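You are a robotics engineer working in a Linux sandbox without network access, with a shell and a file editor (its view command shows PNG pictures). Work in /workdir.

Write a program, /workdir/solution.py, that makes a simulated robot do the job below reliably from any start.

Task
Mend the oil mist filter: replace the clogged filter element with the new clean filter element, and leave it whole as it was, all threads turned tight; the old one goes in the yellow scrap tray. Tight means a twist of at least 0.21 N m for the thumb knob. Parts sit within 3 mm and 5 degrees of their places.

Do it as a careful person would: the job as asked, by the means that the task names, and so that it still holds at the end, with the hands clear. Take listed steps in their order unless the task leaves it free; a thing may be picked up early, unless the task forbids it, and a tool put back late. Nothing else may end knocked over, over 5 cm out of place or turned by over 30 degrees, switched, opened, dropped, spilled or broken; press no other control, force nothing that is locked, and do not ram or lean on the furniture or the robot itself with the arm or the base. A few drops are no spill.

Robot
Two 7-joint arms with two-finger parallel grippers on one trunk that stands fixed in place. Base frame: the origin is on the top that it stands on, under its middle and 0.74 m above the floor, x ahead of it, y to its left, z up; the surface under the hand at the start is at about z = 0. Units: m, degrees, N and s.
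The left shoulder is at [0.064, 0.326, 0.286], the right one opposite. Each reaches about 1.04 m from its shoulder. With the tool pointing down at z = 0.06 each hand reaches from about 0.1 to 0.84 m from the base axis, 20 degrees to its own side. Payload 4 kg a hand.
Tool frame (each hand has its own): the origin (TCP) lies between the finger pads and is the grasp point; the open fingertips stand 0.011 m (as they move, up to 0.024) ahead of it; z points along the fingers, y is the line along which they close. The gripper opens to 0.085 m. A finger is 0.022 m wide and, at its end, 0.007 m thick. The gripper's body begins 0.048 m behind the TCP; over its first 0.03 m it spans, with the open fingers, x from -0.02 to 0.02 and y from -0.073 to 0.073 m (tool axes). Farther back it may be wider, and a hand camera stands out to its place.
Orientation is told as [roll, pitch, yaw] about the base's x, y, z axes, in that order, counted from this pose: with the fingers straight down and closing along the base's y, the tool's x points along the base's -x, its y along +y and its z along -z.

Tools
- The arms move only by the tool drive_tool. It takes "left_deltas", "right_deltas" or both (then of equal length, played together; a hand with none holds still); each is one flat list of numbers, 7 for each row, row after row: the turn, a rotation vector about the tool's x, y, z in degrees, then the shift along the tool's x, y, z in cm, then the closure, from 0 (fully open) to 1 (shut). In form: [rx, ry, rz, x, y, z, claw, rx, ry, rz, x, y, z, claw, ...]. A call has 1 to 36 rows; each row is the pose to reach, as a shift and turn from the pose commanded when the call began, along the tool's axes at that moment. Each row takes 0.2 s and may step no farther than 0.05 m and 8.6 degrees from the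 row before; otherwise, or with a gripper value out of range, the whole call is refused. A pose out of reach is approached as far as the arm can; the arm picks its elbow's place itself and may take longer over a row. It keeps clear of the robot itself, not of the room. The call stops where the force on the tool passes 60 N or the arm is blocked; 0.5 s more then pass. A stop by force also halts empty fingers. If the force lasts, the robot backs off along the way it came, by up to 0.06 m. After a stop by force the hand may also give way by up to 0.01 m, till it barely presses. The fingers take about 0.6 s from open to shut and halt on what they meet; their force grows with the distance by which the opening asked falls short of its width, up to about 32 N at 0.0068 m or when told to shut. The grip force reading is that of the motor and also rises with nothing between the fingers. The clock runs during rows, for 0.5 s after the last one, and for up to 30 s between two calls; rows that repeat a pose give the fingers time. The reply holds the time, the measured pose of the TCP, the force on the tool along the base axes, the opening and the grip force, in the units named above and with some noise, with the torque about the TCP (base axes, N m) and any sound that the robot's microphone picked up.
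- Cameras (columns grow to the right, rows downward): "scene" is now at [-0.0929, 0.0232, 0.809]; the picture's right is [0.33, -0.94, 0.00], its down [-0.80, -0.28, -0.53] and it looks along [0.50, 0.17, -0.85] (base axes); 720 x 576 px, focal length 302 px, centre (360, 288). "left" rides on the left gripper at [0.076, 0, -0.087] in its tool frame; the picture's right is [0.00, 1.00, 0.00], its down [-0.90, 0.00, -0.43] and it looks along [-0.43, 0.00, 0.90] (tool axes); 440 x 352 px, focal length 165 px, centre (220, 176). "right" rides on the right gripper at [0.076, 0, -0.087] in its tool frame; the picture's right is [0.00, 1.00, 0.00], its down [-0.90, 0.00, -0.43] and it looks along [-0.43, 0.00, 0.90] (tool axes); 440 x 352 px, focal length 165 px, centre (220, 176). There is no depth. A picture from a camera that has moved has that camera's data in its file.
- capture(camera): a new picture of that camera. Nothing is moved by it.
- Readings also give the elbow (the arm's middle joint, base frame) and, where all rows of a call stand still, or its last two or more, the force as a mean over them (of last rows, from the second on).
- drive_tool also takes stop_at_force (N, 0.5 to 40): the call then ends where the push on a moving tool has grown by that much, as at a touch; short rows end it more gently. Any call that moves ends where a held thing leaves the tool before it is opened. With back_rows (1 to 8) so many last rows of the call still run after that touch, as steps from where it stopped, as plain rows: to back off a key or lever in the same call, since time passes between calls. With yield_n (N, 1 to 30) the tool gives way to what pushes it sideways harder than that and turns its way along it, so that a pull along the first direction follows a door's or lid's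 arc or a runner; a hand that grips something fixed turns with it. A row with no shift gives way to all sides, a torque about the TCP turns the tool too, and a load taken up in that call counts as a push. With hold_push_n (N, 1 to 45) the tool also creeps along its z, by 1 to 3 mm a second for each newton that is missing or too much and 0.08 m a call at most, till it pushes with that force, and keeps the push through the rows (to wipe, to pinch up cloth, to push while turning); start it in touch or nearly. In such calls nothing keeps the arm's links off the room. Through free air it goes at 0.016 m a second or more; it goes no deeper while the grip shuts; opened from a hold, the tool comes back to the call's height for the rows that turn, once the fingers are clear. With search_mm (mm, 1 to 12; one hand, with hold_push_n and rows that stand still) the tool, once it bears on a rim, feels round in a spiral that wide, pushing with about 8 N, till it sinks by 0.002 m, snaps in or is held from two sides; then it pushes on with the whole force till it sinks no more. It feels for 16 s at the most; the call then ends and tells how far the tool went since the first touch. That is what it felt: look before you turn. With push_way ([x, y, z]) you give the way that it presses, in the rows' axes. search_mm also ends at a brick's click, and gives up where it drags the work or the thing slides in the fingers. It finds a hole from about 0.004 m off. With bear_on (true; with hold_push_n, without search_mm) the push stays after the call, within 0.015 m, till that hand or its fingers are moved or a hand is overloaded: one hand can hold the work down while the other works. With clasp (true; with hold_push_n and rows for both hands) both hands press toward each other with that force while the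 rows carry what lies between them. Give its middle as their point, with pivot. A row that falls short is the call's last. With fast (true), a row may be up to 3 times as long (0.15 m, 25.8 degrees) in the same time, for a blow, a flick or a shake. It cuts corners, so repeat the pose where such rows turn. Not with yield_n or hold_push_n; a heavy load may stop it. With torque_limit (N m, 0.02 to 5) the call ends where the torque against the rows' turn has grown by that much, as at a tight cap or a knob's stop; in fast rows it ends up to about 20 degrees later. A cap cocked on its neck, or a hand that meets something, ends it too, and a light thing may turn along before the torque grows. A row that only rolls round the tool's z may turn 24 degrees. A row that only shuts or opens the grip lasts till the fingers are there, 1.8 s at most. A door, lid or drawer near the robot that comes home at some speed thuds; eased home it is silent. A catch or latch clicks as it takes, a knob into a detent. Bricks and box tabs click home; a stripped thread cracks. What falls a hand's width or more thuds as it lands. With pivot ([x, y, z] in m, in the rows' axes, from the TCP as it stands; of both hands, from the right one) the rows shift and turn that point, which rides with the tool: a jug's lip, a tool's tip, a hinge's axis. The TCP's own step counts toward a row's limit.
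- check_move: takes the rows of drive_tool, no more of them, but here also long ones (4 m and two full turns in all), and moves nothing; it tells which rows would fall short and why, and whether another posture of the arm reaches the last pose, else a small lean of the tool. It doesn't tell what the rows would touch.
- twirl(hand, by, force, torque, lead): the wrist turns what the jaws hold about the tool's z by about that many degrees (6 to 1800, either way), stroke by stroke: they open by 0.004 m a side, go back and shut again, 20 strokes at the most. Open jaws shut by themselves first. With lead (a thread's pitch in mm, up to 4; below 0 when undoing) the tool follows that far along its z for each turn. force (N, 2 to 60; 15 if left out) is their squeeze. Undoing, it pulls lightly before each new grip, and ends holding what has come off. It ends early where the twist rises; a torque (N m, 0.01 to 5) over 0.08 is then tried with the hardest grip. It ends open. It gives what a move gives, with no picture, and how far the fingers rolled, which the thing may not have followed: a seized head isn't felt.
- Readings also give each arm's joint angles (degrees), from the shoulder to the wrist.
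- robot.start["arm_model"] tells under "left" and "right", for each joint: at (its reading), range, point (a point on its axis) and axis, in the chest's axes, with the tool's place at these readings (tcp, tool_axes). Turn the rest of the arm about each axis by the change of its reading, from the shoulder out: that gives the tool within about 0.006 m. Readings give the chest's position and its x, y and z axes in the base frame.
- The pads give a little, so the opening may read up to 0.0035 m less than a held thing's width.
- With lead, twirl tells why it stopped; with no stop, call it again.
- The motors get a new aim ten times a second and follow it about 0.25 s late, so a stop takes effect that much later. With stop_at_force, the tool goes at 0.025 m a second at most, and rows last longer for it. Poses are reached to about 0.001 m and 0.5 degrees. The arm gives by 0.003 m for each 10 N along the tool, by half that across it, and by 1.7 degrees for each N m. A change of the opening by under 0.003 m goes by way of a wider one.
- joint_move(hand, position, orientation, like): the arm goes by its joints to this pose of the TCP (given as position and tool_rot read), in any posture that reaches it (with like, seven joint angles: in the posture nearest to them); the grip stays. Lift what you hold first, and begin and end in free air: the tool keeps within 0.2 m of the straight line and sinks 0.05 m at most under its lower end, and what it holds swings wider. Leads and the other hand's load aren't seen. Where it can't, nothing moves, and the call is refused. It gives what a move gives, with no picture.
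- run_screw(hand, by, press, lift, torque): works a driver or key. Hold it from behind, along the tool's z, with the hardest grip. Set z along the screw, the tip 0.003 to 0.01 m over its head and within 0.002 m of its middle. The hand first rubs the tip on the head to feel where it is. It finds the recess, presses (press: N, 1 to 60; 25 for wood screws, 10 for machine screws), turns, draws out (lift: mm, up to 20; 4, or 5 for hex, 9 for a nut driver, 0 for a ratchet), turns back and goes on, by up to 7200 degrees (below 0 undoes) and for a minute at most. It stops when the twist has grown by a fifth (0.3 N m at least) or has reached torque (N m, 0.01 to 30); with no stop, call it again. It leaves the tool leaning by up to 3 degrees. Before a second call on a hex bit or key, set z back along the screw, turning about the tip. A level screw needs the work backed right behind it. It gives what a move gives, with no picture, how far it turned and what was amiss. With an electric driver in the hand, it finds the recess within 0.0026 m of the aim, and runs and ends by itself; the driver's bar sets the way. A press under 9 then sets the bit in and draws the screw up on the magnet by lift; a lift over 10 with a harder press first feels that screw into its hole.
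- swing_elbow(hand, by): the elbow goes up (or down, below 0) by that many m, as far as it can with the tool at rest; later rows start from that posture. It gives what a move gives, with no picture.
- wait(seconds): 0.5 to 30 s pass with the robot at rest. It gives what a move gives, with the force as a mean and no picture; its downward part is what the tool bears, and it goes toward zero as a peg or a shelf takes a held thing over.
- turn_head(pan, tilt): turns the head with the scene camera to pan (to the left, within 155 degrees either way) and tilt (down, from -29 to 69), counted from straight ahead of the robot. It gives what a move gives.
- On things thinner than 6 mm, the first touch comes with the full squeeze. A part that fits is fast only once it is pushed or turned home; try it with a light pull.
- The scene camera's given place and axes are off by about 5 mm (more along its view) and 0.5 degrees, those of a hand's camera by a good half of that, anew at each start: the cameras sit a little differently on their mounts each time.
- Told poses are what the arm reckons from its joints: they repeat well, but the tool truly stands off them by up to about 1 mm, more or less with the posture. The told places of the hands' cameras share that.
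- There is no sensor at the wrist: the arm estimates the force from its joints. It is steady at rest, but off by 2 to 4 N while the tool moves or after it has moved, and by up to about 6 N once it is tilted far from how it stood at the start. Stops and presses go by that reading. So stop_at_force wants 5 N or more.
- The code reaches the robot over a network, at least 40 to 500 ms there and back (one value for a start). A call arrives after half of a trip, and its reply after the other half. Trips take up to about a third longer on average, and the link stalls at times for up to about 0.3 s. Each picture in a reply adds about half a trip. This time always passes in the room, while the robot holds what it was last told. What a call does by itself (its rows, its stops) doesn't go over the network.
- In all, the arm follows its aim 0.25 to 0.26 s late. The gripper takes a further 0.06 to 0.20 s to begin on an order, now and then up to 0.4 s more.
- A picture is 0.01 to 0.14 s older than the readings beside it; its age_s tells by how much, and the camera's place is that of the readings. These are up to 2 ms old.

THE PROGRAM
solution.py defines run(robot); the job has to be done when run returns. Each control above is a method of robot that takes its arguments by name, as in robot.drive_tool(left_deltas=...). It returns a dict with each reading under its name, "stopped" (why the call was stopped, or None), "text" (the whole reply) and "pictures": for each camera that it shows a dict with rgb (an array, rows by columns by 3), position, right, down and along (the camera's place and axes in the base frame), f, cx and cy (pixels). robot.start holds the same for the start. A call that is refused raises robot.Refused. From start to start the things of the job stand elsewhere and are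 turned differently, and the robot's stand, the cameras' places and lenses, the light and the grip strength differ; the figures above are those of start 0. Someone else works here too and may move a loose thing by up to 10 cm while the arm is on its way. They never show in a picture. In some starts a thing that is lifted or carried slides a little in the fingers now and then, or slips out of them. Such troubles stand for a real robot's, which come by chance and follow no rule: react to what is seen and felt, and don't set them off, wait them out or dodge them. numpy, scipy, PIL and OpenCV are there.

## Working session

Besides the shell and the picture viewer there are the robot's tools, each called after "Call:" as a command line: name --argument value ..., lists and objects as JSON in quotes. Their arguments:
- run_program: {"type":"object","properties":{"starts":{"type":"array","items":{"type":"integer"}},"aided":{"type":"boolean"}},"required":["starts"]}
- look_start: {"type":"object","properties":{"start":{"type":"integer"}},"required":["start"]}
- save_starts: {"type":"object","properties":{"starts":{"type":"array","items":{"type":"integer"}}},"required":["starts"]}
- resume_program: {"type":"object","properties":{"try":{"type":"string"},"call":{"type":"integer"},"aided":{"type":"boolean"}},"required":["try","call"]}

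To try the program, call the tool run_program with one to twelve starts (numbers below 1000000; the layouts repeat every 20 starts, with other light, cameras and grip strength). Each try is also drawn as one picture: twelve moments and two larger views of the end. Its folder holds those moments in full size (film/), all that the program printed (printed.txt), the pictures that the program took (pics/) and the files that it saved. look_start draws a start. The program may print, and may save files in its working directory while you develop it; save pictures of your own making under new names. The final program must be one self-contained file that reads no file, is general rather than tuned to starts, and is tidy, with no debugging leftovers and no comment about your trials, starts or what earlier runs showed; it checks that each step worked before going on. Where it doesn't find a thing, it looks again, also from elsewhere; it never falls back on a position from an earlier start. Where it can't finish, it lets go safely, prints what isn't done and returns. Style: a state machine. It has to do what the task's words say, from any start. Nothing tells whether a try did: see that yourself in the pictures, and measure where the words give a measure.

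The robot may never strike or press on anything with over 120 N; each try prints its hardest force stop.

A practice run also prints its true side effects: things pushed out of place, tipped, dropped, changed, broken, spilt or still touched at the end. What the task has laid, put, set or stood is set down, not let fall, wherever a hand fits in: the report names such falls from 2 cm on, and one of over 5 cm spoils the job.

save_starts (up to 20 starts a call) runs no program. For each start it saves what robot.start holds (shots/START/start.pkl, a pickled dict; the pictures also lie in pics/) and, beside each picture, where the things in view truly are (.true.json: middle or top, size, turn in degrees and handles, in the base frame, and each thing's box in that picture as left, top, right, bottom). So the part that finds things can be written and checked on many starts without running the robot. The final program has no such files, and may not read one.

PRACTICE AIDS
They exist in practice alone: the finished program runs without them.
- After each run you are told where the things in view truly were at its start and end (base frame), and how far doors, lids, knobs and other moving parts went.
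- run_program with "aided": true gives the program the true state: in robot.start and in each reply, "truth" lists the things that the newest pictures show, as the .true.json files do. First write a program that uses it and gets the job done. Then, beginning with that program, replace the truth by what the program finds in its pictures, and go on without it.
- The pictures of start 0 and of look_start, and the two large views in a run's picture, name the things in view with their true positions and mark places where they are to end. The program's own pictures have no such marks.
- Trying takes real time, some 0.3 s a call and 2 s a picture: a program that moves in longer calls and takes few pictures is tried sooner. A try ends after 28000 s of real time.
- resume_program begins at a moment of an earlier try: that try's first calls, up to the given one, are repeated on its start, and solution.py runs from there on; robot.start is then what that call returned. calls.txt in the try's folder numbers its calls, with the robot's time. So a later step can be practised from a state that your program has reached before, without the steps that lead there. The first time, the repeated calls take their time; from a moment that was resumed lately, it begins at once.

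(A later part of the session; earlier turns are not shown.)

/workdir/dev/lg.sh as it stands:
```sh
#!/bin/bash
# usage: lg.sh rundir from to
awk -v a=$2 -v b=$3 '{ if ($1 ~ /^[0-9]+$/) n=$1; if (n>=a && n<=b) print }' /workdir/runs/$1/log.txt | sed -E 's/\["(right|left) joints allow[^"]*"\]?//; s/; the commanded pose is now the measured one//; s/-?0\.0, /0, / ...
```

Call:
run_program --starts '[4,6,15,17,7,8,10,11,12,13,14,16]' --aided true

```text
start 4: the program ran to its end; ended at 1392 s after 743 calls; force stops 0; side effects: none; picture: runs/011_start4/film.png
truly, at the start (base frame, m): filter stand middle [0.306, 0.116, 0.073], turned -87.0 degrees; clean filter element middle [0.214, 0.401, 0.028], turned -70.0 degrees; filter housing middle [0.306, 0.116, 0.078], turned -87.0 degrees; charcoal disc middle [0.306, 0.116, 0.124], turned -87.0 degrees; vent hood middle [0.306, 0.116, 0.131], turned -87.0 degrees; thumb knob middle [0.306, 0.116, 0.146], turned -87.0 degrees; scrap tray top [0.361, -0.086, 0.004], turned -114.0 degrees; filter leaflet middle [0.599, 0.212, 0.133], turned -93.0 degrees; yellow scrap tray middle [0.361, -0.086, 0.015], turned -114.0 degrees; spares board middle [0.302, 0.478, 0.008], turned -94.0 degrees
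truly, at the end (base frame, m): 
 joint_move was refused: it found no way there; nothing moved
In recover: joint_move was refused: it found no way there; nothing moved
In recover: joint_move was refused: it found no way there; nothing moved
In recover: joint_move was refused: it found no way there; nothing moved
In turn_up: joint_move was refused: it found no way there; nothing moved
In recover: joint_move was refused: it found no way there; nothing moved
In recover: joint_move was refused: it found no way there; nothing moved
In recover: joint_move was refused: it found no way there; nothing moved
In recover: joint_move was refused: it found no way there; nothing moved
In recover: joint_move was refused: it found no way there; nothing moved
In turn_up: joint_move was refused: it found no way there; nothing moved
In recover: joint_move was refused: it found no way there; nothing moved
In recover: joint_move was refused: it found no way there; nothing moved
In recover: joint_move was refused: it found no way there; nothing moved
In recover: joint_move was refused: it found no way there; nothing moved
In turn_up: joint_move was refused: it found no way there; nothing moved
In set_down: a part left the fingers
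In lift: injected drop
In set_down: the left arm was stopped: stopped in row 2 (right hand): the arm was blocked (hand on the other arm); the commanded pose is now the measu
In set_down: the right arm was stopped: stopped in row 2 (right hand): the arm was blocked (hand on the other arm); the commanded pose is now the meas
In recover: the right arm was stopped: stopped in row 3 (right hand): the arm was blocked (hand on the other arm); the commanded pose is now the measu
In recover: drive_tool was refused: row 1 steps farther than a row can; nothing moved
In recover: a part left the fingers
In approach: this was tried too often
Not done: fit the seal disc on the filter; fit the filter housing on the filter; fit the charcoal disc on the filter; fit the vent hood on the filter;
743 calls 1673 s: survey calibrate search study S approach unscrew lift turn_up recover recover recover recover recover recover set_down recover study S agl turn_up recover recover recover recover recover recover set_down | agl turn_up recover recover recover recover recover recover set_down | agl turn_up recover recover recover recover recover set_down | agl turn_up recover set_down recover study S agl recover study S M agl turn_up set_down agl set_down agl set_down agl set_down approach study agl set_down agl s

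start 6: the program ran to its end; ended at 912 s after 460 calls; force stops 0; side effects: mf old element was dropped, not set down; picture: runs/011_start6/film.png
truly, at the start (base frame, m): filter stand middle [0.343, 0.25, 0.073], turned -95.0 degrees; clean filter element middle [0.332, 0.448, 0.028], turned 12.0 degrees; filter housing middle [0.343, 0.25, 0.078], turned -95.0 degrees; charcoal disc middle [0.343, 0.25, 0.124], turned -95.0 degrees; vent hood middle [0.343, 0.25, 0.131], turned -95.0 degrees; thumb knob middle [0.343, 0.25, 0.146], turned -95.0 degrees; scrap tray top [0.372, -0.064, 0.004], turned -121.0 degrees; yellow scrap tray middle [0.372, -0.064, 0.015], turned -121.0 degrees; spares board middle [0.308, 0.56, 0.008], turned -83.0 degrees; filter leaflet middle [0.586, 0.305, 0.133], turned -93.0 degrees
truly, at the end (base frame, m): 
In turn_up: joint_move was refused: it found no way there; nothing moved
In recover: joint_move was refused: it found no way there; nothing moved
In recover: joint_move was refused: it found no way there; nothing moved
In recover: joint_move was refused: it found no way there; nothing moved
In recover: joint_move was refused: it found no way there; nothing moved
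In recover: joint_move was refused: it found no way there; nothing moved
In turn_up: joint_move was refused: it found no way there; nothing moved
In recover: joint_move was refused: it found no way there; nothing moved
In recover: joint_move was refused: it found no way there; nothing moved
In recover: joint_move was refused: it found no way there; nothing moved
In recover: joint_move was refused: it found no way there; nothing moved
In recover: joint_move was refused: it found no way there; nothing moved
In turn_up: joint_move was refused: it found no way there; nothing moved
In recover: joint_move was refused: it found no way there; nothing moved
In recover: joint_move was refused: it found no way there; nothing moved
In recover: joint_move was refused: it found no way there; nothing moved
In recover: joint_move was refused: it found no way there; nothing moved
In lift: injected drop
In study: this was tried too often
Not done: put the clogged filter element in the scrap tray; fit the clean filter element on the filter; fit the seal disc on the filter; fit the filte
460 calls 1215 s: survey calibrate search study S approach unscrew lift turn_up recover recover recover recover recover recover set_down | agl turn_up recover recover recover recover recover recover set_down | S agl turn_up recover recover recover recover recover set_down | S agl recover study search study search study search study search study search study search study search study search study search study search study search study search give_up

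start 15: the program ran to its end; ended at 1040 s after 589 calls; force stops 0; side effects: none; picture: runs/011_start15/film.png
truly, at the start (base frame, m): filter stand middle [0.333, 0.059, 0.073], turned -6.0 degrees; clean filter element middle [0.239, 0.196, 0.028], turned 157.0 degrees; filter housing middle [0.333, 0.059, 0.078], turned -6.0 degrees; charcoal disc middle [0.333, 0.059, 0.124], turned -6.0 degrees; vent hood middle [0.333, 0.059, 0.131], turned -6.0 degrees; thumb knob middle [0.333, 0.059, 0.146], turned -6.0 degrees; scrap tray top [0.368, -0.19, 0.004], turned -101.0 degrees; yellow scrap tray middle [0.368, -0.19, 0.015], turned -101.0 degrees; filter leaflet middle [0.597, 0.115, 0.133], turned -91.0 degrees; spares board middle [0.318, 0.381, 0.008], turned -128.0 degrees
truly, at the end (base frame, m): filter stand middle [0.333, 0.059, 0.073], turned -6.0 degrees; clean filter element middle [0.333, 0.06, 0.074], turned 141.0 degrees; seal disc middle [0.332, 0.06, 0.107], turned 11.0 degrees; filter housing middle [0.19, -0.001, 0.038], turned 10.0 degrees; charcoal disc middle [0.179, 0.111, 0.008], turned 14.0 degrees; vent hood middle [0.391, 0.21, 0.006], turned 131.0 degrees; thumb knob middle [0.24, -0.071, 0.01], turned 136.0 degrees; clogged filter element middle [0.368, -0.185, 0.032], turned -39.0 degrees; scrap tray top [0.368, -0.19, 0.004], turned -101.0 degrees; yellow scrap tray middle [0.368, -0.19, 0.015], turned -101.0 degrees; spares board middle [0.318, 0.381, 0.008], turned -128.0 degrees
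In turn_up: joint_move was refused: it found no way there; nothing moved
In recover: joint_move was refused: it found no way there; nothing moved
In recover: joint_move was refused: it found no way there; nothing moved
In recover: joint_move was refused: it found no way there; nothing moved
In recover: joint_move was refused: it found no way there; nothing moved
In recover: joint_move was refused: it found no way there; nothing moved
In turn_up: joint_move was refused: it found no way there; nothing moved
In recover: joint_move was refused: it found no way there; nothing moved
In recover: joint_move was refused: it found no way there; nothing moved
In recover: joint_move was refused: it found no way there; nothing moved
In recover: joint_move was refused: it found no way there; nothing moved
In recover: joint_move was refused: it found no way there; nothing moved
In lift: the right arm was stopped: stopped in row 2 (right hand): the arm was blocked; the commanded pose is now the measured one
In recover: the hand is held down
In recover: the hand is held down
In approach: this was tried too often
Not done: fit the filter housing on the filter; fit the charcoal disc on the filter; fit the vent hood on the filter; fit the thumb knob on the filter
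589 calls 1368 s: survey calibrate search study approach | approach unscrew lift turn_up recover recover recover recover recover recover set_down | agl turn_up recover recover recover recover recover recover set_down | S agl turn_up set_down | S agl recover recover recover study S M M agl turn_up set_down agl set_down agl set_down agl set_down agl set_down agl set_down agl set_down agl set_down agl set_down agl set_down agl set_down agl set_down give_up

start 17: the program ran to its end; ended at 1249 s after 660 calls; force stops 0; side effects: mf old element was dropped, not set down; picture: runs/011_start17/film.png
truly, at the start (base frame, m): filter stand middle [0.227, 0.169, 0.073], turned -109.0 degrees; clean filter element middle [0.231, 0.392, 0.028], turned 3.0 degrees; filter housing middle [0.227, 0.169, 0.078], turned -109.0 degrees; vent hood middle [0.227, 0.169, 0.131], turned -109.0 degrees; thumb knob middle [0.227, 0.169, 0.146], turned -109.0 degrees; scrap tray top [0.254, -0.082, 0.004], turned -90.0 degrees; spares board middle [0.27, 0.507, 0.008], turned -96.0 degrees; yellow scrap tray middle [0.254, -0.082, 0.015], turned -90.0 degrees; filter leaflet middle [0.558, 0.235, 0.133], turned -93.0 degrees
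truly, at the end (base frame, m): filter stand middle [0.227, 0.169, 0.073], turned -109.0 degrees; clean filter element middle [0.227, 0.169, 0.074], turned -56.0 degrees; seal disc middle [0.227, 0.169, 0.107], turned -109.0 degrees; filter housing middle [0.371, 0.088, 0.038], turned 153.0 degrees; charcoal disc middle [0.409, -0.17, 0.008], turned -156.0 degrees; vent hood middle [0.419, -0.061, 0.006], turned -117.0 degrees; thumb knob middle [0.4, 0.179, 0.01], turned -116.0 degrees; clogged filter element middle [0.264, -0.081, 0.032], turned -149.0 degrees; scrap tray top [0.255, -0.082, 0.004], turned -90.0 degrees; spares board middle [0.27, 0.507, 0.008], turned -96.0 degrees; yellow scrap tray middle [0.255, -0.082, 0.015], turned -90.0 degrees
In turn_up: joint_move was refused: it found no way there; nothing moved
In recover: joint_move was refused: it found no way there; nothing moved
In recover: joint_move was refused: it found no way there; nothing moved
In recover: joint_move was refused: it found no way there; nothing moved
In recover: joint_move was refused: it found no way there; nothing moved
In recover: joint_move was refused: it found no way there; nothing moved
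In turn_up: joint_move was refused: it found no way there; nothing moved
In recover: joint_move was refused: it found no way there; nothing moved
In recover: joint_move was refused: it found no way there; nothing moved
In recover: joint_move was refused: it found no way there; nothing moved
In recover: joint_move was refused: it found no way there; nothing moved
In recover: joint_move was refused: it found no way there; nothing moved
In turn_up: joint_move was refused: it found no way there; nothing moved
In recover: joint_move was refused: it found no way there; nothing moved
In recover: joint_move was refused: it found no way there; nothing moved
In recover: joint_move was refused: it found no way there; nothing moved
In recover: joint_move was refused: it found no way there; nothing moved
In lift: injected drop
In turn_up: joint_move was refused: it found no way there; nothing moved
In recover: joint_move was refused: it found no way there; nothing moved
In recover: joint_move was refused: it found no way there; nothing moved
In recover: joint_move was refused: it found no way there; nothing moved
In recover: joint_move was refused: it found no way there; nothing moved
In approach: this was tried too often
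Not done: fit the filter housing on the filter; fit the charcoal disc on the filter; fit the vent hood on the filter; fit the thumb knob on the filter
660 calls 1529 s: survey calibrate search study S approach unscrew lift turn_up recover recover recover recover recover recover set_down | agl turn_up recover recover recover recover recover recover set_down | S agl turn_up recover recover recover recover recover set_down | S agl recover study S M M agl turn_up recover recover recover recover recover set_down agl set_down agl set_down agl set_down agl set_down agl set_down agl set_down agl set_down agl set_down agl set_down agl set_down agl set_down give_up

start 7: the program ran to its end; ended at 697 s after 357 calls; force stops 0; side effects: none; picture: runs/011_start7/film.png
truly, at the start (base frame, m): filter stand middle [0.238, 0.161, 0.073], turned -82.0 degrees; clean filter element middle [0.271, 0.387, 0.043], turned 150.0 degrees; filter housing middle [0.238, 0.161, 0.078], turned -82.0 degrees; vent hood middle [0.238, 0.161, 0.131], turned -82.0 degrees; thumb knob middle [0.238, 0.161, 0.146], turned -82.0 degrees; scrap tray top [0.289, -0.177, 0.004], turned -52.0 degrees; filter leaflet middle [0.543, 0.117, 0.133], turned -84.0 degrees; yellow scrap tray middle [0.289, -0.177, 0.015], turned -52.0 degrees; spares board middle [0.301, 0.357, 0.008], turned -79.0 degrees
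truly, at the end (base frame, m): filter stand middle [0.238, 0.161, 0.073], turned -82.0 degrees; clean filter element middle [0.239, 0.161, 0.074], turned 74.0 degrees; filter housing middle [0.239, 0.161, 0.078], turned -76.0 degrees; charcoal disc middle [0.239, 0.162, 0.124], turned -82.0 degrees; vent hood middle [0.238, 0.162, 0.131], turned -82.0 degrees; thumb knob middle [0.238, 0.161, 0.146], turned -174.0 degrees; clogged filter element middle [0.302, -0.182, 0.032], turned -121.0 degrees; scrap tray top [0.289, -0.177, 0.004], turned -52.0 degrees; yellow scrap tray middle [0.289, -0.177, 0.015], turned -52.0 degrees; spares board middle [0.301, 0.357, 0.008], turned -79.0 degrees; filter leaflet middle [0.543, 0.117, 0.133], turned -84.0 degrees
The filter is whole and tight, with the clean element in it and the old one in the tray.
357 calls 1074 s: survey calibrate search study S approach unscrew lift set_down | S S S S S M M M M M agl mount tighten check_seat | approach | finish

start 8: the program ran to its end; ended at 783 s after 372 calls; force stops 0; side effects: none; picture: runs/011_start8/film.png
truly, at the start (base frame, m): filter stand middle [0.236, 0.19, 0.073], turned -136.0 degrees; clean filter element middle [0.349, 0.458, 0.028], turned 95.0 degrees; filter housing middle [0.236, 0.19, 0.078], turned -136.0 degrees; charcoal disc middle [0.236, 0.19, 0.124], turned -136.0 degrees; vent hood middle [0.236, 0.19, 0.131], turned -136.0 degrees; thumb knob middle [0.236, 0.19, 0.146], turned -136.0 degrees; scrap tray top [0.322, -0.154, 0.004], turned -72.0 degrees; filter leaflet middle [0.603, 0.133, 0.133], turned -85.0 degrees; yellow scrap tray middle [0.322, -0.154, 0.015], turned -72.0 degrees; spares board middle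 [0.296, 0.383, 0.008], turned -64.0 degrees
truly, at the end (base frame, m): filter stand middle [0.236, 0.19, 0.073], turned -136.0 degrees; clean filter element middle [0.236, 0.191, 0.074], turned 53.0 degrees; filter housing middle [0.236, 0.191, 0.078], turned -137.0 degrees; vent hood middle [0.236, 0.191, 0.131], turned -91.0 degrees; thumb knob middle [0.236, 0.19, 0.146], turned 145.0 degrees; clogged filter element middle [0.325, -0.16, 0.032], turned -175.0 degrees; scrap tray top [0.322, -0.154, 0.004], turned -72.0 degrees; yellow scrap tray middle [0.322, -0.154, 0.015], turned -72.0 degrees; spares board middle [0.296, 0.383, 0.008], turned -64.0 degrees
In grasp: the vent hood is not in the fingers
The filter is whole and tight, with the clean element in it and the old one in the tray.
372 calls 1133 s: survey calibrate search study S approach unscrew lift set_down | S S S S S M M M M approach grasp recover study M agl mount tighten check_seat | approach | finish

start 10: the program ran to its end; ended at 757 s after 360 calls; force stops 0; side effects: none; picture: runs/011_start10/film.png
truly, at the start (base frame, m): filter stand middle [0.227, 0.23, 0.073], turned -47.0 degrees; clean filter element middle [0.355, 0.472, 0.043], turned -118.0 degrees; filter housing middle [0.227, 0.23, 0.078], turned -47.0 degrees; charcoal disc middle [0.227, 0.23, 0.124], turned -47.0 degrees; vent hood middle [0.227, 0.23, 0.131], turned -47.0 degrees; thumb knob middle [0.227, 0.23, 0.146], turned -47.0 degrees; scrap tray top [0.309, -0.14, 0.004], turned -100.0 degrees; filter leaflet middle [0.602, 0.152, 0.133], turned -98.0 degrees; yellow scrap tray middle [0.309, -0.14, 0.015], turned -100.0 degrees; spares board middle [0.325, 0.45, 0.008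], turned -77.0 degrees
truly, at the end (base frame, m): filter stand middle [0.227, 0.231, 0.073], turned -47.0 degrees; clean filter element middle [0.228, 0.23, 0.074], turned -180.0 degrees; filter housing middle [0.228, 0.231, 0.078], turned -46.0 degrees; vent hood middle [0.228, 0.23, 0.131], turned -47.0 degrees; thumb knob middle [0.227, 0.231, 0.146], turned -142.0 degrees; clogged filter element middle [0.299, -0.14, 0.032], turned -82.0 degrees; scrap tray top [0.309, -0.14, 0.004], turned -100.0 degrees; yellow scrap tray middle [0.309, -0.14, 0.015], turned -100.0 degrees; spares board middle [0.325, 0.45, 0.008], turned -77.0 degrees
The filter is whole and tight, with the clean element in it and the old one in the tray.
360 calls 1160 s: survey calibrate search study S approach unscrew lift set_down | S S S S S M M M M M agl mount tighten check_seat | approach | finish

start 11: the program ran to its end; ended at 744 s after 354 calls; force stops 0; side effects: none; picture: runs/011_start11/film.png
truly, at the start (base frame, m): filter stand middle [0.274, 0.145, 0.073], turned -39.0 degrees; clean filter element middle [0.42, 0.417, 0.028], turned -80.0 degrees; filter housing middle [0.274, 0.145, 0.078], turned -39.0 degrees; vent hood middle [0.274, 0.145, 0.131], turned -39.0 degrees; thumb knob middle [0.274, 0.145, 0.146], turned -39.0 degrees; scrap tray top [0.339, -0.158, 0.004], turned -71.0 degrees; yellow scrap tray middle [0.339, -0.158, 0.015], turned -71.0 degrees; filter leaflet middle [0.592, 0.146, 0.133], turned -98.0 degrees; spares board middle [0.302, 0.413, 0.008], turned -108.0 degrees
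truly, at the end (base frame, m): filter stand middle [0.274, 0.145, 0.073], turned -39.0 degrees; clean filter element middle [0.274, 0.145, 0.074], turned -161.0 degrees; filter housing middle [0.274, 0.145, 0.078], turned -39.0 degrees; charcoal disc middle [0.274, 0.145, 0.124], turned -39.0 degrees; vent hood middle [0.274, 0.145, 0.131], turned -38.0 degrees; thumb knob middle [0.274, 0.145, 0.146], turned -124.0 degrees; clogged filter element middle [0.327, -0.152, 0.032], turned -71.0 degrees; scrap tray top [0.339, -0.158, 0.004], turned -71.0 degrees; yellow scrap tray middle [0.339, -0.158, 0.015], turned -71.0 degrees; spares board middle [0.302, 0.413, 0.008], turned -108.0 degrees
The filter is whole and tight, with the clean element in it and the old one in the tray.
354 calls 1132 s: survey calibrate search study S approach unscrew lift set_down | S S S S S M M M M M agl mount tighten check_seat | approach | finish

start 12: the program ran to its end; ended at 1291 s after 576 calls; force stops 0; side effects: none; picture: runs/011_start12/film.png
truly, at the start (base frame, m): filter stand middle [0.212, 0.084, 0.073], turned -75.0 degrees; clean filter element middle [0.269, 0.48, 0.028], turned 170.0 degrees; filter housing middle [0.212, 0.084, 0.078], turned -75.0 degrees; vent hood middle [0.212, 0.084, 0.131], turned -75.0 degrees; thumb knob middle [0.212, 0.084, 0.146], turned -75.0 degrees; scrap tray top [0.278, -0.143, 0.004], turned -94.0 degrees; filter leaflet middle [0.575, 0.114, 0.133], turned -89.0 degrees; yellow scrap tray middle [0.278, -0.143, 0.015], turned -94.0 degrees; spares board middle [0.248, 0.362, 0.008], turned -84.0 degrees
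truly, at the end (base frame, m): filter stand middle [0.212, 0.084, 0.073], turned -75.0 degrees; clean filter element middle [0.211, 0.084, 0.074], turned 81.0 degrees; seal disc middle [0.212, 0.084, 0.107], turned -80.0 degrees; filter housing middle [0.389, 0.034, 0.038], turned -78.0 degrees; charcoal disc middle [0.424, 0.14, 0.008], turned -86.0 degrees; vent hood middle [0.349, 0.211, 0.006], turned -82.0 degrees; thumb knob middle [0.25, 0.241, 0.01], turned -130.0 degrees; clogged filter element middle [0.282, -0.138, 0.032], turned -103.0 degrees; scrap tray top [0.278, -0.143, 0.004], turned -94.0 degrees; yellow scrap tray middle [0.278, -0.143, 0.015], turned -94.0 degrees; spares board middle [0.248, 0.362, 0.008], turned -84.0 degrees; filter leaflet middle [0.575, 0.114, 0.133], turned -89.0 degrees
In set_down: a part left the fingers
In turn_up: joint_move was refused: it found no way there; nothing moved
In recover: joint_move was refused: it found no way there; nothing moved
In recover: joint_move was refused: it found no way there; nothing moved
In recover: joint_move was refused: it found no way there; nothing moved
In recover: joint_move was refused: it found no way there; nothing moved
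In lift: a part left the fingers
In approach: this was tried too often
Not done: fit the filter housing on the filter; fit the charcoal disc on the filter; fit the vent hood on the filter; fit the thumb knob on the filter
576 calls 1674 s: survey calibrate search study S approach unscrew lift set_down | S S agl set_down recover study agl turn_up recover recover recover recover recover set_down | S S M M agl mount set_down agl mount set_down agl mount set_down agl mount set_down agl mount set_down agl recover study agl turn_up set_down set_down agl set_down agl set_down agl set_down agl set_down agl set_down give_up

start 13: the program ran to its end; ended at 647 s after 333 calls; force stops 0; side effects: none; picture: runs/011_start13/film.png
truly, at the start (base frame, m): filter stand middle [0.371, 0.191, 0.073], turned -100.0 degrees; clean filter element middle [0.234, 0.323, 0.028], turned -13.0 degrees; filter housing middle [0.371, 0.191, 0.078], turned -100.0 degrees; charcoal disc middle [0.371, 0.191, 0.124], turned -100.0 degrees; vent hood middle [0.371, 0.191, 0.131], turned -100.0 degrees; thumb knob middle [0.371, 0.191, 0.146], turned -100.0 degrees; scrap tray top [0.343, -0.156, 0.004], turned -69.0 degrees; filter leaflet middle [0.604, 0.087, 0.133], turned -97.0 degrees; yellow scrap tray middle [0.343, -0.156, 0.015], turned -69.0 degrees; spares board middle [0.335, 0.42, 0.008], turned -94.0 degrees
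truly, at the end (base frame, m): filter stand middle [0.371, 0.191, 0.073], turned -100.0 degrees; clean filter element middle [0.372, 0.191, 0.074], turned -29.0 degrees; filter housing middle [0.371, 0.191, 0.078], turned -100.0 degrees; vent hood middle [0.372, 0.19, 0.131], turned -101.0 degrees; thumb knob middle [0.371, 0.191, 0.146], turned -179.0 degrees; clogged filter element middle [0.342, -0.159, 0.032], turned -129.0 degrees; scrap tray top [0.343, -0.156, 0.004], turned -69.0 degrees; yellow scrap tray middle [0.343, -0.156, 0.015], turned -69.0 degrees; spares board middle [0.335, 0.42, 0.008], turned -94.0 degrees; filter leaflet middle [0.604, 0.087, 0.133], turned -97.0 degrees
The filter is whole and tight, with the clean element in it and the old one in the tray.
333 calls 1029 s: survey calibrate search study approach | approach unscrew lift set_down | S S S S S M M M M M agl mount tighten check_seat | approach | finish

start 14: the program ran to its end; ended at 829 s after 405 calls; force stops 0; side effects: none; picture: runs/011_start14/film.png
truly, at the start (base frame, m): filter stand middle [0.221, 0.312, 0.073], turned -153.0 degrees; clean filter element middle [0.243, 0.559, 0.043], turned 55.0 degrees; filter housing middle [0.221, 0.312, 0.078], turned -153.0 degrees; charcoal disc middle [0.221, 0.312, 0.124], turned -153.0 degrees; vent hood middle [0.221, 0.312, 0.131], turned -153.0 degrees; thumb knob middle [0.221, 0.312, 0.146], turned -153.0 degrees; scrap tray top [0.272, -0.025, 0.004], turned -80.0 degrees; yellow scrap tray middle [0.272, -0.025, 0.015], turned -80.0 degrees; filter leaflet middle [0.499, 0.257, 0.133], turned -81.0 degrees; spares board middle [0.275, 0.535, 0.008], turned -85.0 degrees
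truly, at the end (base frame, m): filter stand middle [0.221, 0.312, 0.073], turned -153.0 degrees; clean filter element middle [0.222, 0.313, 0.074], turned -26.0 degrees; filter housing middle [0.222, 0.312, 0.078], turned -153.0 degrees; vent hood middle [0.222, 0.313, 0.131], turned 167.0 degrees; thumb knob middle [0.221, 0.312, 0.146], turned 171.0 degrees; clogged filter element middle [0.282, -0.034, 0.032], turned -175.0 degrees; scrap tray top [0.272, -0.025, 0.004], turned -80.0 degrees; spares board middle [0.275, 0.535, 0.008], turned -85.0 degrees; yellow scrap tray middle [0.272, -0.025, 0.015], turned -80.0 degrees
The filter is whole and tight, with the clean element in it and the old one in the tray.
405 calls 1198 s: survey calibrate search study S approach unscrew lift set_down | S S S S S M M M M M approach study agl mount tighten check_seat | approach | finish

start 16: the program ran to its end; ended at 830 s after 366 calls; force stops 0; side effects: none; picture: runs/011_start16/film.png
truly, at the start (base frame, m): filter stand middle [0.244, 0.15, 0.073], turned -144.0 degrees; clean filter element middle [0.389, 0.388, 0.028], turned 95.0 degrees; filter housing middle [0.244, 0.15, 0.078], turned -144.0 degrees; vent hood middle [0.244, 0.15, 0.131], turned -144.0 degrees; thumb knob middle [0.244, 0.15, 0.146], turned -144.0 degrees; scrap tray top [0.348, -0.09, 0.004], turned -114.0 degrees; yellow scrap tray middle [0.348, -0.09, 0.015], turned -114.0 degrees; spares board middle [0.331, 0.512, 0.008], turned -84.0 degrees; filter leaflet middle [0.617, 0.189, 0.133], turned -88.0 degrees
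truly, at the end (base frame, m): filter stand middle [0.244, 0.15, 0.073], turned -144.0 degrees; clean filter element middle [0.244, 0.151, 0.074], turned 76.0 degrees; filter housing middle [0.243, 0.151, 0.078], turned -145.0 degrees; vent hood middle [0.244, 0.151, 0.131], turned -148.0 degrees; thumb knob middle [0.244, 0.15, 0.146], turned 152.0 degrees; clogged filter element middle [0.356, -0.089, 0.032], turned -174.0 degrees; scrap tray top [0.348, -0.09, 0.004], turned -114.0 degrees; spares board middle [0.331, 0.512, 0.008], turned -84.0 degrees; yellow scrap tray middle [0.348, -0.09, 0.015], turned -114.0 degrees
The filter is whole and tight, with the clean element in it and the old one in the tray.
366 calls 1149 s: survey calibrate search study approach study S approach unscrew lift set_down | S S S S S M M M M M agl mount tighten check_seat | approach | finish
```

```bash
cd /workdir; grep -n "^==" runs/011_start12/log.txt | grep -n -E "TURN_UP" | cut -c1-200; awk '/== TURN_UP/{c++} c==1{print; n++} n>34{exit}' runs/011_start12/log.txt | sed -E 's/-?0\.0, /0, /g; s/  +/ /g; s/, /,/g; s/\["(right|left) joints allow[^"]*"\]?//' | cut -c1-260; echo; awk '/== TURN_UP/{c++} c==2{print; n++} n>60{exit}' runs/011_start12/log.txt | sed -E 's/-?0\.0, /0, /g; s/  +/ /g; s/, /,/g; s/\["(right|left) joints allow[^"]*"\]?//' | cut -c1-200 | tail -42
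```

```text
34:202:== TURN_UP filter housing TABLE [ 0.4909 -0.2442  0.0272] [ 0.4997 -0.8661  0.0134] stand [0.2127 0.0849 0.    ] hold [-0.0231  0.      0.0084] rt 545
97:561:== TURN_UP filter housing ROD [0.3748 0.1143 0.0319] [ 0.7638 -0.6399  0.0843] stand [0.2131 0.0856 0.    ] hold [-0.0228 -0.      0.0066] rt 1472
== TURN_UP filter housing TABLE [ 0.4909 -0.2442 0.0272] [ 0.4997 -0.8661 0.0134] stand [0.2127 0.0849 0. ] hold [-0.0231 0. 0.0084] rt 545
167 R drive ([-0.19,-0.28,-75.9,-8.76,10.5,-4.26,1.0],11) -> t 343 [0.3685,-0.2407,0.2506] [0,0,-164.1] F [0,-3.0,1.1] Tz 0.03 w 0.0573 j3 18 
168 L joint position=[0.38,0.153,0.26] orientation=[-90,0,0.0] like=[-22.508,47.145,0,125.928,-67.64,92.646,-96.404] -> t 349 [0.3805,0.1534,0.26] [-90,0,-0.2] F [0,-0.1,-1.3] Tz -0.04 w 0.0851 j3 1 
169 R joint position=[0.38,0.007,0.268] orientation=[0,-0.765,90.0] like=[46.104,22.702,0,85.174,-0.559,71.574,-135.93] -> t 357 [0.3797,0.007,0.2675] [-0.1,-1.0,90.2] F [-0.7,-0.2,-0.8] Tz 0.01 w 0.0573 j3 1 
170 R drive ([-0.1,0.23,0.2,-2.98,-0.04,0,1.0],3) -> t 358 [0.3799,0.0364,0.2685] [0.2,-0.4,90.1] F [0.9,-0.8,-0.4] Tz 0.08 w 0.0573 j3 1 
171 L drive ([0,0,0,0,0,0,0.0],1) -> t 359 [0.3806,0.1535,0.26] [-90,-0.1,-0.2] F [0.6,-0.6,-1.8] Tz -0.13 w 0.0851 j3 1 
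172 L drive ([0,-0.2,-0.1,0.04,0,6.03,0.0],16) stop_at_force=10 -> t 363 [0.3802,0.0928,0.26] [-90,0,0.3] F [2.1,0.7,-0.2] Tz -0.23 w 0.0851 j3 -3 
173 L drive ([0,0,0,0,0,0,1.0],1) -> t 365 [0.3801,0.0938,0.2602] [-90.2,-0.1,0.3] F [1.4,1.6,2.6] Tz -0.13 w 0.0576 j3 -3 
174 R drive ([0,0,0,0,0,0,0.11],1) -> t 366 [0.3802,0.0368,0.2684] [0.3,-0.8,90.0] F [0.1,-1.0,3.2] Tz 0.06 w 0.0765 j3 1 
175 R drive ([0,0,0,0,0,-5.0,0.11],5) -> t 368 [0.3799,0.0362,0.3185] [0.3,-0.8,90.0] F [0.7,0.1,0.6] Tz 0.12 w 0.0765 j3 1 
176 R joint position=[0.368,-0.242,0.25] orientation=[0,0,-164.0] like=[16.0,5.617,0,111.873,0,62.51,-0.0] -> t 376 [0.3672,-0.2417,0.2497] [-0.2,-0.1,-164.1] F [-0.1,-2.4,1.5] Tz 0.01 w 0.0765 j3 -1 
177 L drive ([0,0,0,0,0,-3.0,1.0],3) -> t 377 [0.3799,0.1233,0.2599] [-90,-0.1,0.3] F [1.0,-0.1,-2.0] Tz -0.15 w 0.0576 j3 -1 
PRINT In turn_up: joint_move was refused: it found no way there; nothing moved
== RECOVER filter housing TABLE [ 0.4909 -0.2442 0.0272] [ 0.4997 -0.8661 0.0134] stand [0.2127 0.0849 0. ] hold [0. 0. 0.0332] rt 585
179 L wait seconds=1.5 -> t 379 [0.3797,0.123,0.2598] [-90,-0.1,0.3] F [0.8,0,-2.4] Tz -0.11 w 0.0576 j3 -1 
180 R drive ([0,0,0,0,0,-5.0,0.11],5) -> t 381 [0.3674,-0.2415,0.3003] [-0.2,0.1,-164.1] F [0.3,0.3,1.2] Tz -0.02 w 0.0765 j3 -1 
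181 R joint position=[0.368,-0.242,0.25] orientation=[0,0,-164.0] like=[16.0,5.617,0,111.873,0,62.51,-0.0] -> t 382 [0.368,-0.2413,0.2495] [-0.2,-0.1,-164.1] F [0.8,-1.2,1.9] Tz 0.06 w 0.0765 j3 -2 
182 L drive ([0,0,0,0,0,-3.0,1.0],4) -> t 384 [0.3792,0.1531,0.26] [-90,-0.1,0.3] F [0.9,-0.5,-1.5] Tz -0.15 w 0.0576 j3 1 
PRINT In recover: joint_move was refused: it found no way there; nothing moved
== RECOVER filter housing TABLE [ 0.4909 -0.2442 0.0272] [ 0.4997 -0.8661 0.0134] stand [0.2127 0.0849 0. ] hold [0. 0. 0.0332] rt 594
184 L wait seconds=1.5 -> t 386 [0.3794,0.1528,0.2598] [-90,-0.1,0.3] F [0.9,-0.1,-1.7] Tz -0.16 w 0.0576 j3 1 
185 R drive ([0,0,0,0,0,-5.0,0.11],5) -> t 388 [0.3676,-0.2413,0.3003] [-0.2,0.1,-164.1] F [0.7,0.6,1.7] Tz -0.01 w 0.0765 j3 -2 
186 R joint position=[0.368,-0.242,0.25] orientation=[0,0,-164.0] like=[16.0,5.617,0,111.873,0,62.51,-0.0] -> t 389 [0.3683,-0.2413,0.25] [-0.2,-0.1,-164.1] F [-0.5,0.6,2.2] Tz 0.07 w 0.0765 j3 -2 
187 L drive ([0,0,0,0,0,-3.0,1.0],4) -> t 391 [0.3789,0.183,0.2598] [-90,-0.1,0.3] F [0.4,-0.4,-0.4] Tz -0.15 w 0.0576 j3 3 
PRINT In recover: joint_move was refused: it found no way there; nothing moved
== RECOVER filter housing TABLE [ 0.4909 -0.2442 0.0272] [ 0.4997 -0.8661 0.0134] stand [0.2127 0.0849 0. ] hold [0. 0. 0.0332] rt 603
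189 L wait seconds=1.5 -> t 393 [0.3789,0.1826,0.2598] [-90,-0.1,0.3] F [0.3,-0.1,-0.7] Tz -0.12 w 0.0576 j3 2 
190 R drive ([0,0,0,0,0,-5.0,0.11],5) -> t 395 [0.3673,-0.2414,0.3006] [-0.2,0.1,-164.1] F [3.1,0.3,-0.8] Tz 0.03 w 0.0765 j3 -2 
191 R joint position=[0.368,-0.242,0.25] orientation=[0,0,-164.0] like=[16.0,5.617,0,111.873,0,62.51,-0.0] -> t 396 [0.3682,-0.2414,0.2502] [-0.2,-0.1,-164.1] F [1.2,-0.9,2.4] Tz 0.04 w 0.0765 j3 -2 
192 L drive ([0,0,0,0,0,-3.0,1.0],3) -> t 397 [0.3792,0.2133,0.26] [-90,-0.1,0.3] F [1.4,0,-0.7] Tz -0.19 w 0.0576 j3 4 
PRINT In recover: joint_move was refused: it found no way there; nothing moved
== RECOVER filter housing TABLE [ 0.4909 -0.2442 0.0272] [ 0.4997 -0.8661 0.0134] stand [0.2127 0.0849 0. ] hold [0. 0. 0.0332] rt 609
194 L wait seconds=1.5 -> t 400 [0.3792,0.2129,0.2599] [-90,-0.1,0.3] F [1.4,0.2,-1.0] Tz -0.2 w 0.0576 j3 4 
195 R drive ([0,0,0,0,0,-5.0,0.11],5) -> t 401 [0.3676,-0.2415,0.3007] [-0.2,0.1,-164.1] F [-0.5,-0.2,1.8] Tz -0.09 w 0.0765 j3 -2 
196 R joint position=[0.368,-0.242,0.25] orientation=[0,0,-164.0] like=[16.0,5.617,0,111.873,0,62.51,-0.0] -> t 403 [0.368,-0.2415,0.2491] [-0.2,-0.1,-164.1] F [1.3,-1.3,3.2] Tz 0.14 w 0.0765 j3 -2 

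479 capture left true [0.389,0.015,0.209] [0.171,0.247] tilt 0 yaw -77.0 stand [0.212,0.084] -75.0
== SET_DOWN filter housing ROD [0.3897 0.0142 0.2079] [0.0036 0.0038 1. ] stand [0.2131 0.0856 0. ] hold [0. 0. 0.0332] rt 1529
480 L drive ([0.3,0.01,-4.09,-4.11,-2.86,-0.03,1.0],2) -> t 1139 [0.3796,0.0641,0.2414] [0.1,0.1,140.0] F [0.7,-0.7,-1.2] Tz -0.06 w 0.0576 j3 -31 
481 capture left true [0.379,0.065,0.209] [0.171,0.247] tilt 1 yaw -73.0 stand [0.212,0.084] -75.0
482 L drive ([0.1,-0.1,-0.19,0.05,0,13.82,1.0],12) -> t 1143 [0.3801,0.0635,0.1033] [-0.1,0,140.4] F [-0.1,0.2,-0.5] Tz -0.02 w 0.0576 j3 -25 
483 L drive ([-0.1,0,0.21,0,0.02,4.81,1.0],20) stop_at_force=5.0 -> t 1147 [0.3805,0.0632,0.0711] [-0.1,0,140.4] F [0.9,-0.8,-0.8] Tz 0.0 w 0.0573 j3 -23 stopped in row 16 (left hand): the force on th
484 L drive ([0,0,0,0,0,0,0.11],1) -> t 1148 [0.3806,0.063,0.0707] [-0.1,0,140.4] F [0.6,-0.6,0.8] Tz 0.0 w 0.0768 j3 -23 
485 L drive ([0,0,0,0,-0.01,-5.0,0.11],4) -> t 1149 [0.3808,0.0633,0.1206] [-0.1,0.1,140.4] F [1.2,0.6,0.7] Tz -0.04 w 0.0768 j3 -26 
486 L drive ([0,0,0,0,0,0,0.0],1) -> t 1150 [0.381,0.0635,0.1207] [-0.1,0,140.4] F [1.3,0.5,0.7] Tz -0.03 w 0.0851 j3 -26 
487 capture left true [0.38,0.064,0.038] [0,0.076] tilt 0 yaw -73.0 stand [0.212,0.084] -75.0
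== APPROACH filter housing ROD [0.3821 0.065 0.038 ] [-0.0011 -0.0013 1. ] stand [0.2131 0.0856 0. ] hold None rt 1545
488 L drive ([0,0,0,0,-0.01,-6.93,0.0],3) -> t 1153 [0.3809,0.0633,0.1905] [-0.1,0.1,140.4] F [0.1,0,0.5] Tz -0.07 w 0.0851 j3 -28 
489 L drive ([0,-0.1,-0.14,-0.01,-0.2,0.05,0.0],1) -> t 1154 [0.3819,0.0646,0.1895] [-0.1,0,140.4] F [0,0.1,0.6] Tz -0.07 w 0.0851 j3 -28 
490 capture left true [0.38,0.064,0.038] [0,0.076] tilt 0 yaw -73.0 stand [0.212,0.084] -75.0
491 L drive ([0,0,-0.14,-0.1,-0.06,7.33,0.0],5) -> t 1156 [0.3816,0.0664,0.1159] [0,-0.2,140.4] F [0.1,1.4,0.3] Tz 0.0 w 0.0851 j3 -25 
492 capture left true [0.38,0.064,0.038] [0,0.076] tilt 0 yaw -73.0 stand [0.212,0.084] -75.0
== GRASP filter housing ROD [0.3822 0.0653 0.038 ] [-0.0011 -0.0013 1. ] stand [0.2131 0.0856 0. ] hold None rt 1550
493 L drive ([0.1,0.2,-0.14,0.12,0.05,0.27,0.11],1) -> t 1158 [0.3819,0.0649,0.1136] [-0.1,-0.1,140.4] F [0.5,2.1,0.1] Tz -0.05 w 0.0765 j3 -25 
494 L drive ([0,0.1,-0.14,0.01,-0.03,4.24,0.11],11) stop_at_force=8 -> t 1160 [0.3826,0.0649,0.0706] [-0.4,0.1,140.9] F [-0.6,-0.6,0.2] Tz -0.04 w 0.0765 j3 -21 
495 L drive ([0,0,0,0,0,0,1.0],1) -> t 1162 [0.3829,0.0655,0.0713] [-0.4,0.2,140.9] F [-0.1,-0.5,0.3] Tz -0.07 w 0.0573 j3 -22 
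== LIFT filter housing ROD [0.3822 0.0653 0.038 ] [-0.0011 -0.0013 1. ] stand [0.2131 0.0856 0. ] hold [-0.0005 0. 0.0333] rt 1554
496 L drive ([0,0,0,0.06,-0.12,-17.0,1.0],9) -> t 1165 [0.3831,0.0656,0.2417] [-0.4,0.2,140.9] F [2.5,-1.5,-1.0] Tz -0.17 w 0.0573 j3 -30 
== SET_DOWN filter housing ROD [0.3822 0.0653 0.038 ] [-0.0011 -0.0013 1. ] stand [0.2131 0.0856 0. ] hold [-0.0005 0. 0.0333] rt 1557
497 L drive ([-0.4,-0.19,2.82,2.59,2.04,0.04,1.0],2) -> t 1166 [0.3902,0.0338,0.2405] [0.1,-0.2,137.8] F [1.3,0.5,-0.9] Tz -0.08 w 0.0573 j3 -30 
498 capture left true [0.389,0.035,0.208] [0.169,0.246] tilt 1 yaw -76.0 stand [0.212,0.084] -75.0
499 L drive ([0.1,0.2,-0.28,0.08,-0.01,13.72,1.0],12) -> t 1169 [0.3905,0.0326,0.1033] [0.4,0.1,138.2] F [0.2,-0.2,-0.3] Tz -0.01 w 0.0573 j3 -25 
500 L drive ([0.4,-0.1,0.12,-0.08,-0.09,4.8,1.0],20) stop_at_force=5.0 -> t 1173 [0.3904,0.0331,0.0712] [-0.4,0,138.3] F [0,-0.1,1.0] Tz -0.01 w 0.0573 j3 -22 stopped in row 16 (left hand): the force 
501 L drive ([0,0,0,0,0,0,0.11],1) -> t 1175 [0.3902,0.0335,0.0712] [-0.3,0,138.3] F [0.1,-0.9,0.3] Tz -0.01 w 0.0768 j3 -22 
502 L drive ([0,0,0,0,-0.03,-5.0,0.11],4) -> t 1176 [0.3908,0.0337,0.1212] [-0.3,0,138.3] F [-0.5,-0.6,-0.7] Tz -0.16 w 0.0768 j3 -25 
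503 L drive ([0,0,0,0,0,0,0.0],1) -> t 1177 [0.391,0.0339,0.1215] [-0.3,0,138.3] F [-0.3,-0.6,-0.7] Tz -0.15 w 0.0851 j3 -25 
504 capture left true [0.389,0.035,0.038] [0,0.076] tilt 0 yaw -76.0 stand [0.212,0.084] -75.0
== APPROACH filter housing ROD [0.3913 0.0363 0.038 ] [-0.0046 -0.0052 1. ] stand [0.2131 0.0856 0. ] hold None rt 1570
505 L drive ([0,0,0,0,-0.04,-6.85,0.0],3) -> t 1180 [0.3902,0.0339,0.1898] [-0.3,0.1,138.3] F [-0.6,-0.3,-0.7] Tz -0.15 w 0.0851 j3 -27 
506 L drive ([0.1,-0.1,-0.12,-0.08,-0.23,-0.02,0.0],1) -> t 1180 [0.391,0.0365,0.1897] [-0.3,0,138.3] F [-0.4,-0.2,-0.2] Tz -0.16 w 0.0851 j3 -27 
507 capture left true [0.389,0.035,0.038] [0,0.076] tilt 0 yaw -76.0 stand [0.212,0.084] -75.0
508 L drive ([0.1,0,-0.13,-0.03,0.08,7.35,0.0],5) -> t 1182 [0.3909,0.0359,0.1165] [-0.3,-0.1,138.3] F [-0.1,0.1,1.1] Tz -0.06 w 0.0851 j3 -24 
509 capture left true [0.389,0.035,0.038] [0,0.076] tilt 0 yaw -76.0 stand [0.212,0.084] -75.0
== GRASP filter housing ROD [0.3914 0.036 0.038 ] [-0.0046 -0.0052 1. ] stand [0.2131 0.0856 0. ] hold None rt 1575
510 L drive ([0.1,0.1,-0.13,0.03,-0.01,0.33,0.11],1) -> t 1184 [0.3912,0.0359,0.1126] [-0.3,0,138.3] F [0.6,-0.2,1.3] Tz -0.1 w 0.0765 j3 -24 
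511 L drive ([0.1,0,-0.13,0.01,0.03,4.14,0.11],11) stop_at_force=8 -> t 1187 [0.3914,0.0361,0.0714] [-0.3,0,138.3] F [0.8,-0.7,0.4] Tz -0.04 w 0.0765 j3 -22 
512 L drive ([0,0,0,0,0,0,1.0],1) -> t 1189 [0.3913,0.036,0.0714] [-0.3,0,138.7] F [1.1,-0.6,-0.1] Tz -0.06 w 0.0573 j3 -22 
== LIFT filter housing ROD [0.3914 0.036 0.038 ] [-0.0046 -0.0052 1. ] stand [0.2131 0.0856 0. ] hold [0.0001 0. 0.0334] rt 1579
```

```bash
cd /workdir; n=$(grep -m1 "hand on the other arm" runs/011_start4/log.txt | cut -d' ' -f1); dev/lg.sh 011_start4 $((n-9)) $((n+9)) 220; echo; for s in 7 8 10 11 13 14 16; do echo -n "$s: swings $(grep -c ' swing ' runs/011_start$s/log.txt) maxj3 "; grep -oE "j3 -?[0-9]+" runs/011_start$s/log.txt | tail -n +5 | awk '{v=$2<0?-$2:$2; if(v>m)m=v} END{print m}'; done
```

```text
615 L drive ([-0.15,-0.14,0.05,1.29,-0.03,2.65,0.27],3) -> t 1182 [0.1787,0.1636,0.0417] [0.1,-30,-147.4] F [1.1,0.5,0.4] Tz 0.16 w 0.0624 j3 -11 
616 L drive ([-0.15,-0.14,0.05,0.79,-0.01,1.33,0.27],4) saf=8 -> t 1183 [0.1788,0.1638,0.0264] [0.7,-30.2,-147.7] F [1.6,0.5,0.4] Tz 0.12 w 0.0624 j3 -14 
617 L drive ([0,0,0,0,0,0,1.0],1) -> t 1185 [0.1786,0.1638,0.0264] [0.7,-30.2,-147.6] F [1.7,0.5,0.6] Tz 0.08 w 0.0413 j3 -14 
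== LIFT seal disc ROD [0.1697 0.1578 0.0045] [-0.0001 0.0049 1. ] stand [0.3056 0.1158 0. ] hold [ 0.0017 -0. 0.0243] rt 1490
618 L drive ([0,0,0,-9.2,0.19,-15.8,1.0],10) -> t 1187 [0.1786,0.1644,0.2095] [0.7,-30.2,-147.7] F [2.4,-0.1,-0.5] Tz 0.24 w 0.0413 j3 -5 
== SET_DOWN seal disc ROD [0.1697 0.1578 0.0045] [-0.0001 0.0049 1. ] stand [0.3056 0.1158 0. ] hold [ 0.0017 -0. 0.0243] rt 1492
619 L drive ([42.4,-0.63,72.55,-1.39,5.86,0.89,1.0],12) -> t 1190 [0.1969,0.105,0.2093] [0.5,-30.3,128.6] F [0.2,0.8,-0.8] Tz 0.23 w 0.0413 j3 -24 
620 L drive ([42.59,-0.16,72.72,4.56,3.08,-2.64,1.0],12) -> t 1193 [0.206,0.0449,0.2092] [-0.1,-30,44.5] F [0.5,0.7,1.2] Tz 0.04 w 0.0413 j3 -42 
621 L swing by=0.3 -> t 1195 [0.2061,0.0451,0.209] [-0.1,-30,44.6] F [0.6,0.8,1.4] Tz -0.09 w 0.0413 j3 -12 ['left hand out of reach,approached as far as the arm can: row 1']
622 L drive ([13.92,0.02,24.28,7.95,-24.26,-4.58,1.0],12) -> t 1198 [0.3109,-0.1922,0.2088] [0,-30.1,16.8] F [0.1,1.1,0.8] Tz -0.15 w 0.0413 j3 -13 
623 L drive ([0.12,0.1,0.2,-1.22,-8.86,0.65,1.0],3) -> t 1200 [0.3504,-0.2752,0.2206] [-8.4,-31.3,22.1] F [-21.5,37.0,-18.1] Tz -0.64 w 0.0413 j3 -12 
624 L drive ([-5.57,1.64,4.66,0.57,0.36,0.94,1.0],2) -> t 1201 [0.3498,-0.2785,0.2189] [-3.5,-31.1,18.9] F [-1.1,0.8,-1.2] Tz -0.07 w 0.0413 j3 -11 stopped in row 2: the arm was blocked (hand on the other arm) ,'stops so
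PRINT In set_down: the left arm was stopped: stopped in row 2: the arm was blocked (hand on the other arm)
== RECOVER seal disc ROD [0.1697 0.1578 0.0045] [-0.0001 0.0049 1. ] stand [0.3056 0.1158 0. ] hold [ 0.0017 -0. 0.0243] rt 1505
625 L wait seconds=1.5 -> t 1203 [0.3501,-0.2785,0.2214] [-4.0,-30.8,19.1] F [0.3,2.6,0.1] Tz -0.09 w 0.0413 j3 -11 ['stops so far: 1']
== SET_DOWN seal disc ROD [0.1697 0.1578 0.0045] [-0.0001 0.0049 1. ] stand [0.3056 0.1158 0. ] hold [ 0.0017 -0. 0.0243] rt 1507
626 R drive ([0.81,2.2,0.62,-0.18,-5.6,0.91,0.0],2) -> t 1204 [0.382,-0.2812,0.2588] [-2.4,-2.0,-162.6] F [0.3,-1.8,-0.1] Tz 0.26 w 0.085 j3 7 stopped in row 2: the arm was blocked (hand on the other arm) ,'stops so far:
PRINT In set_down: the right arm was stopped: stopped in row 2: the arm was blocked (hand on the other arm)
== RECOVER seal disc ROD [0.1697 0.1578 0.0045] [-0.0001 0.0049 1. ] stand [0.3056 0.1158 0. ] hold [ 0.0017 -0. 0.0243] rt 1508
627 L wait seconds=1.5 -> t 1206 [0.3525,-0.2786,0.2208] [-11.3,-31.8,24.4] F [0.4,1.7,0.3] Tz -0.11 w 0.0413 j3 -10 ['stops so far: 2']
628 R drive ([-0.59,1.4,0.49,-0.23,-4.21,0.98,0.0],2) -> t 1208 [0.3785,-0.2624,0.262] [-3.3,-0.5,-164.5] F [15.0,-40.8,21.5] Tz 2.3 w 0.085 j3 5 ,'stops so far: 2']
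629 R drive ([-3.3,0.49,-0.51,-0.49,-2.2,1.33,0.0],3) -> t 1209 [0.379,-0.2732,0.2482] [2.8,-1.0,-162.5] F [-0.3,-1.5,-0.1] Tz 0.4 w 0.085 j3 4 stopped in row 3: the arm was blocked (hand on the other arm) ,'stops so far
PRINT In recover: the right arm was stopped: stopped in row 3: the arm was blocked (hand on the other arm)
== RECOVER seal disc ROD [0.1697 0.1578 0.0045] [-0.0001 0.0049 1. ] stand [0.3056 0.1158 0. ] hold [ 0.0017 -0. 0.0243] rt 1512
630 L wait seconds=1.5 -> t 1211 [0.3522,-0.2736,0.2089] [-17.3,-32.4,28.4] F [-0.7,1.6,0.8] Tz -0.13 w 0.0413 j3 -8 ['stops so far: 3']
631 R drive ([4.3,0.47,0.72,-0.18,-3.38,-0.37,0.0],2) -> t 1212 [0.3717,-0.2495,0.2488] [-2.4,0,-162.6] F [7.1,-24.7,-5.1] Tz 1.45 w 0.085 j3 4 ,'stops so far: 3']
632 R drive ([-2.4,0.03,1.4,-0.16,-0.86,-0.08,0.0],1) -> t 1213 [0.374,-0.2482,0.2625] [-2.4,-0.2,-166.9] F [15.9,-40.1,21.2] Tz 2.35 w 0.085 j3 4 ,'stops so far: 3']
633 R drive ([-2.4,0.14,-2.9,-0.47,-0.72,1.28,0.0],2) -> t 1214 [0.3684,-0.2427,0.2497] [-0.7,-0.1,-166.0] F [11.7,-41.8,24.3] Tz 2.65 w 0.085 j3 2 ,'stops so far: 3']

7: swings 4 maxj3 73
8: swings 4 maxj3 74
10: swings 5 maxj3 72
11: swings 6 maxj3 85
13: swings 3 maxj3 68
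14: swings 6 maxj3 58
16: swings 5 maxj3 75
```

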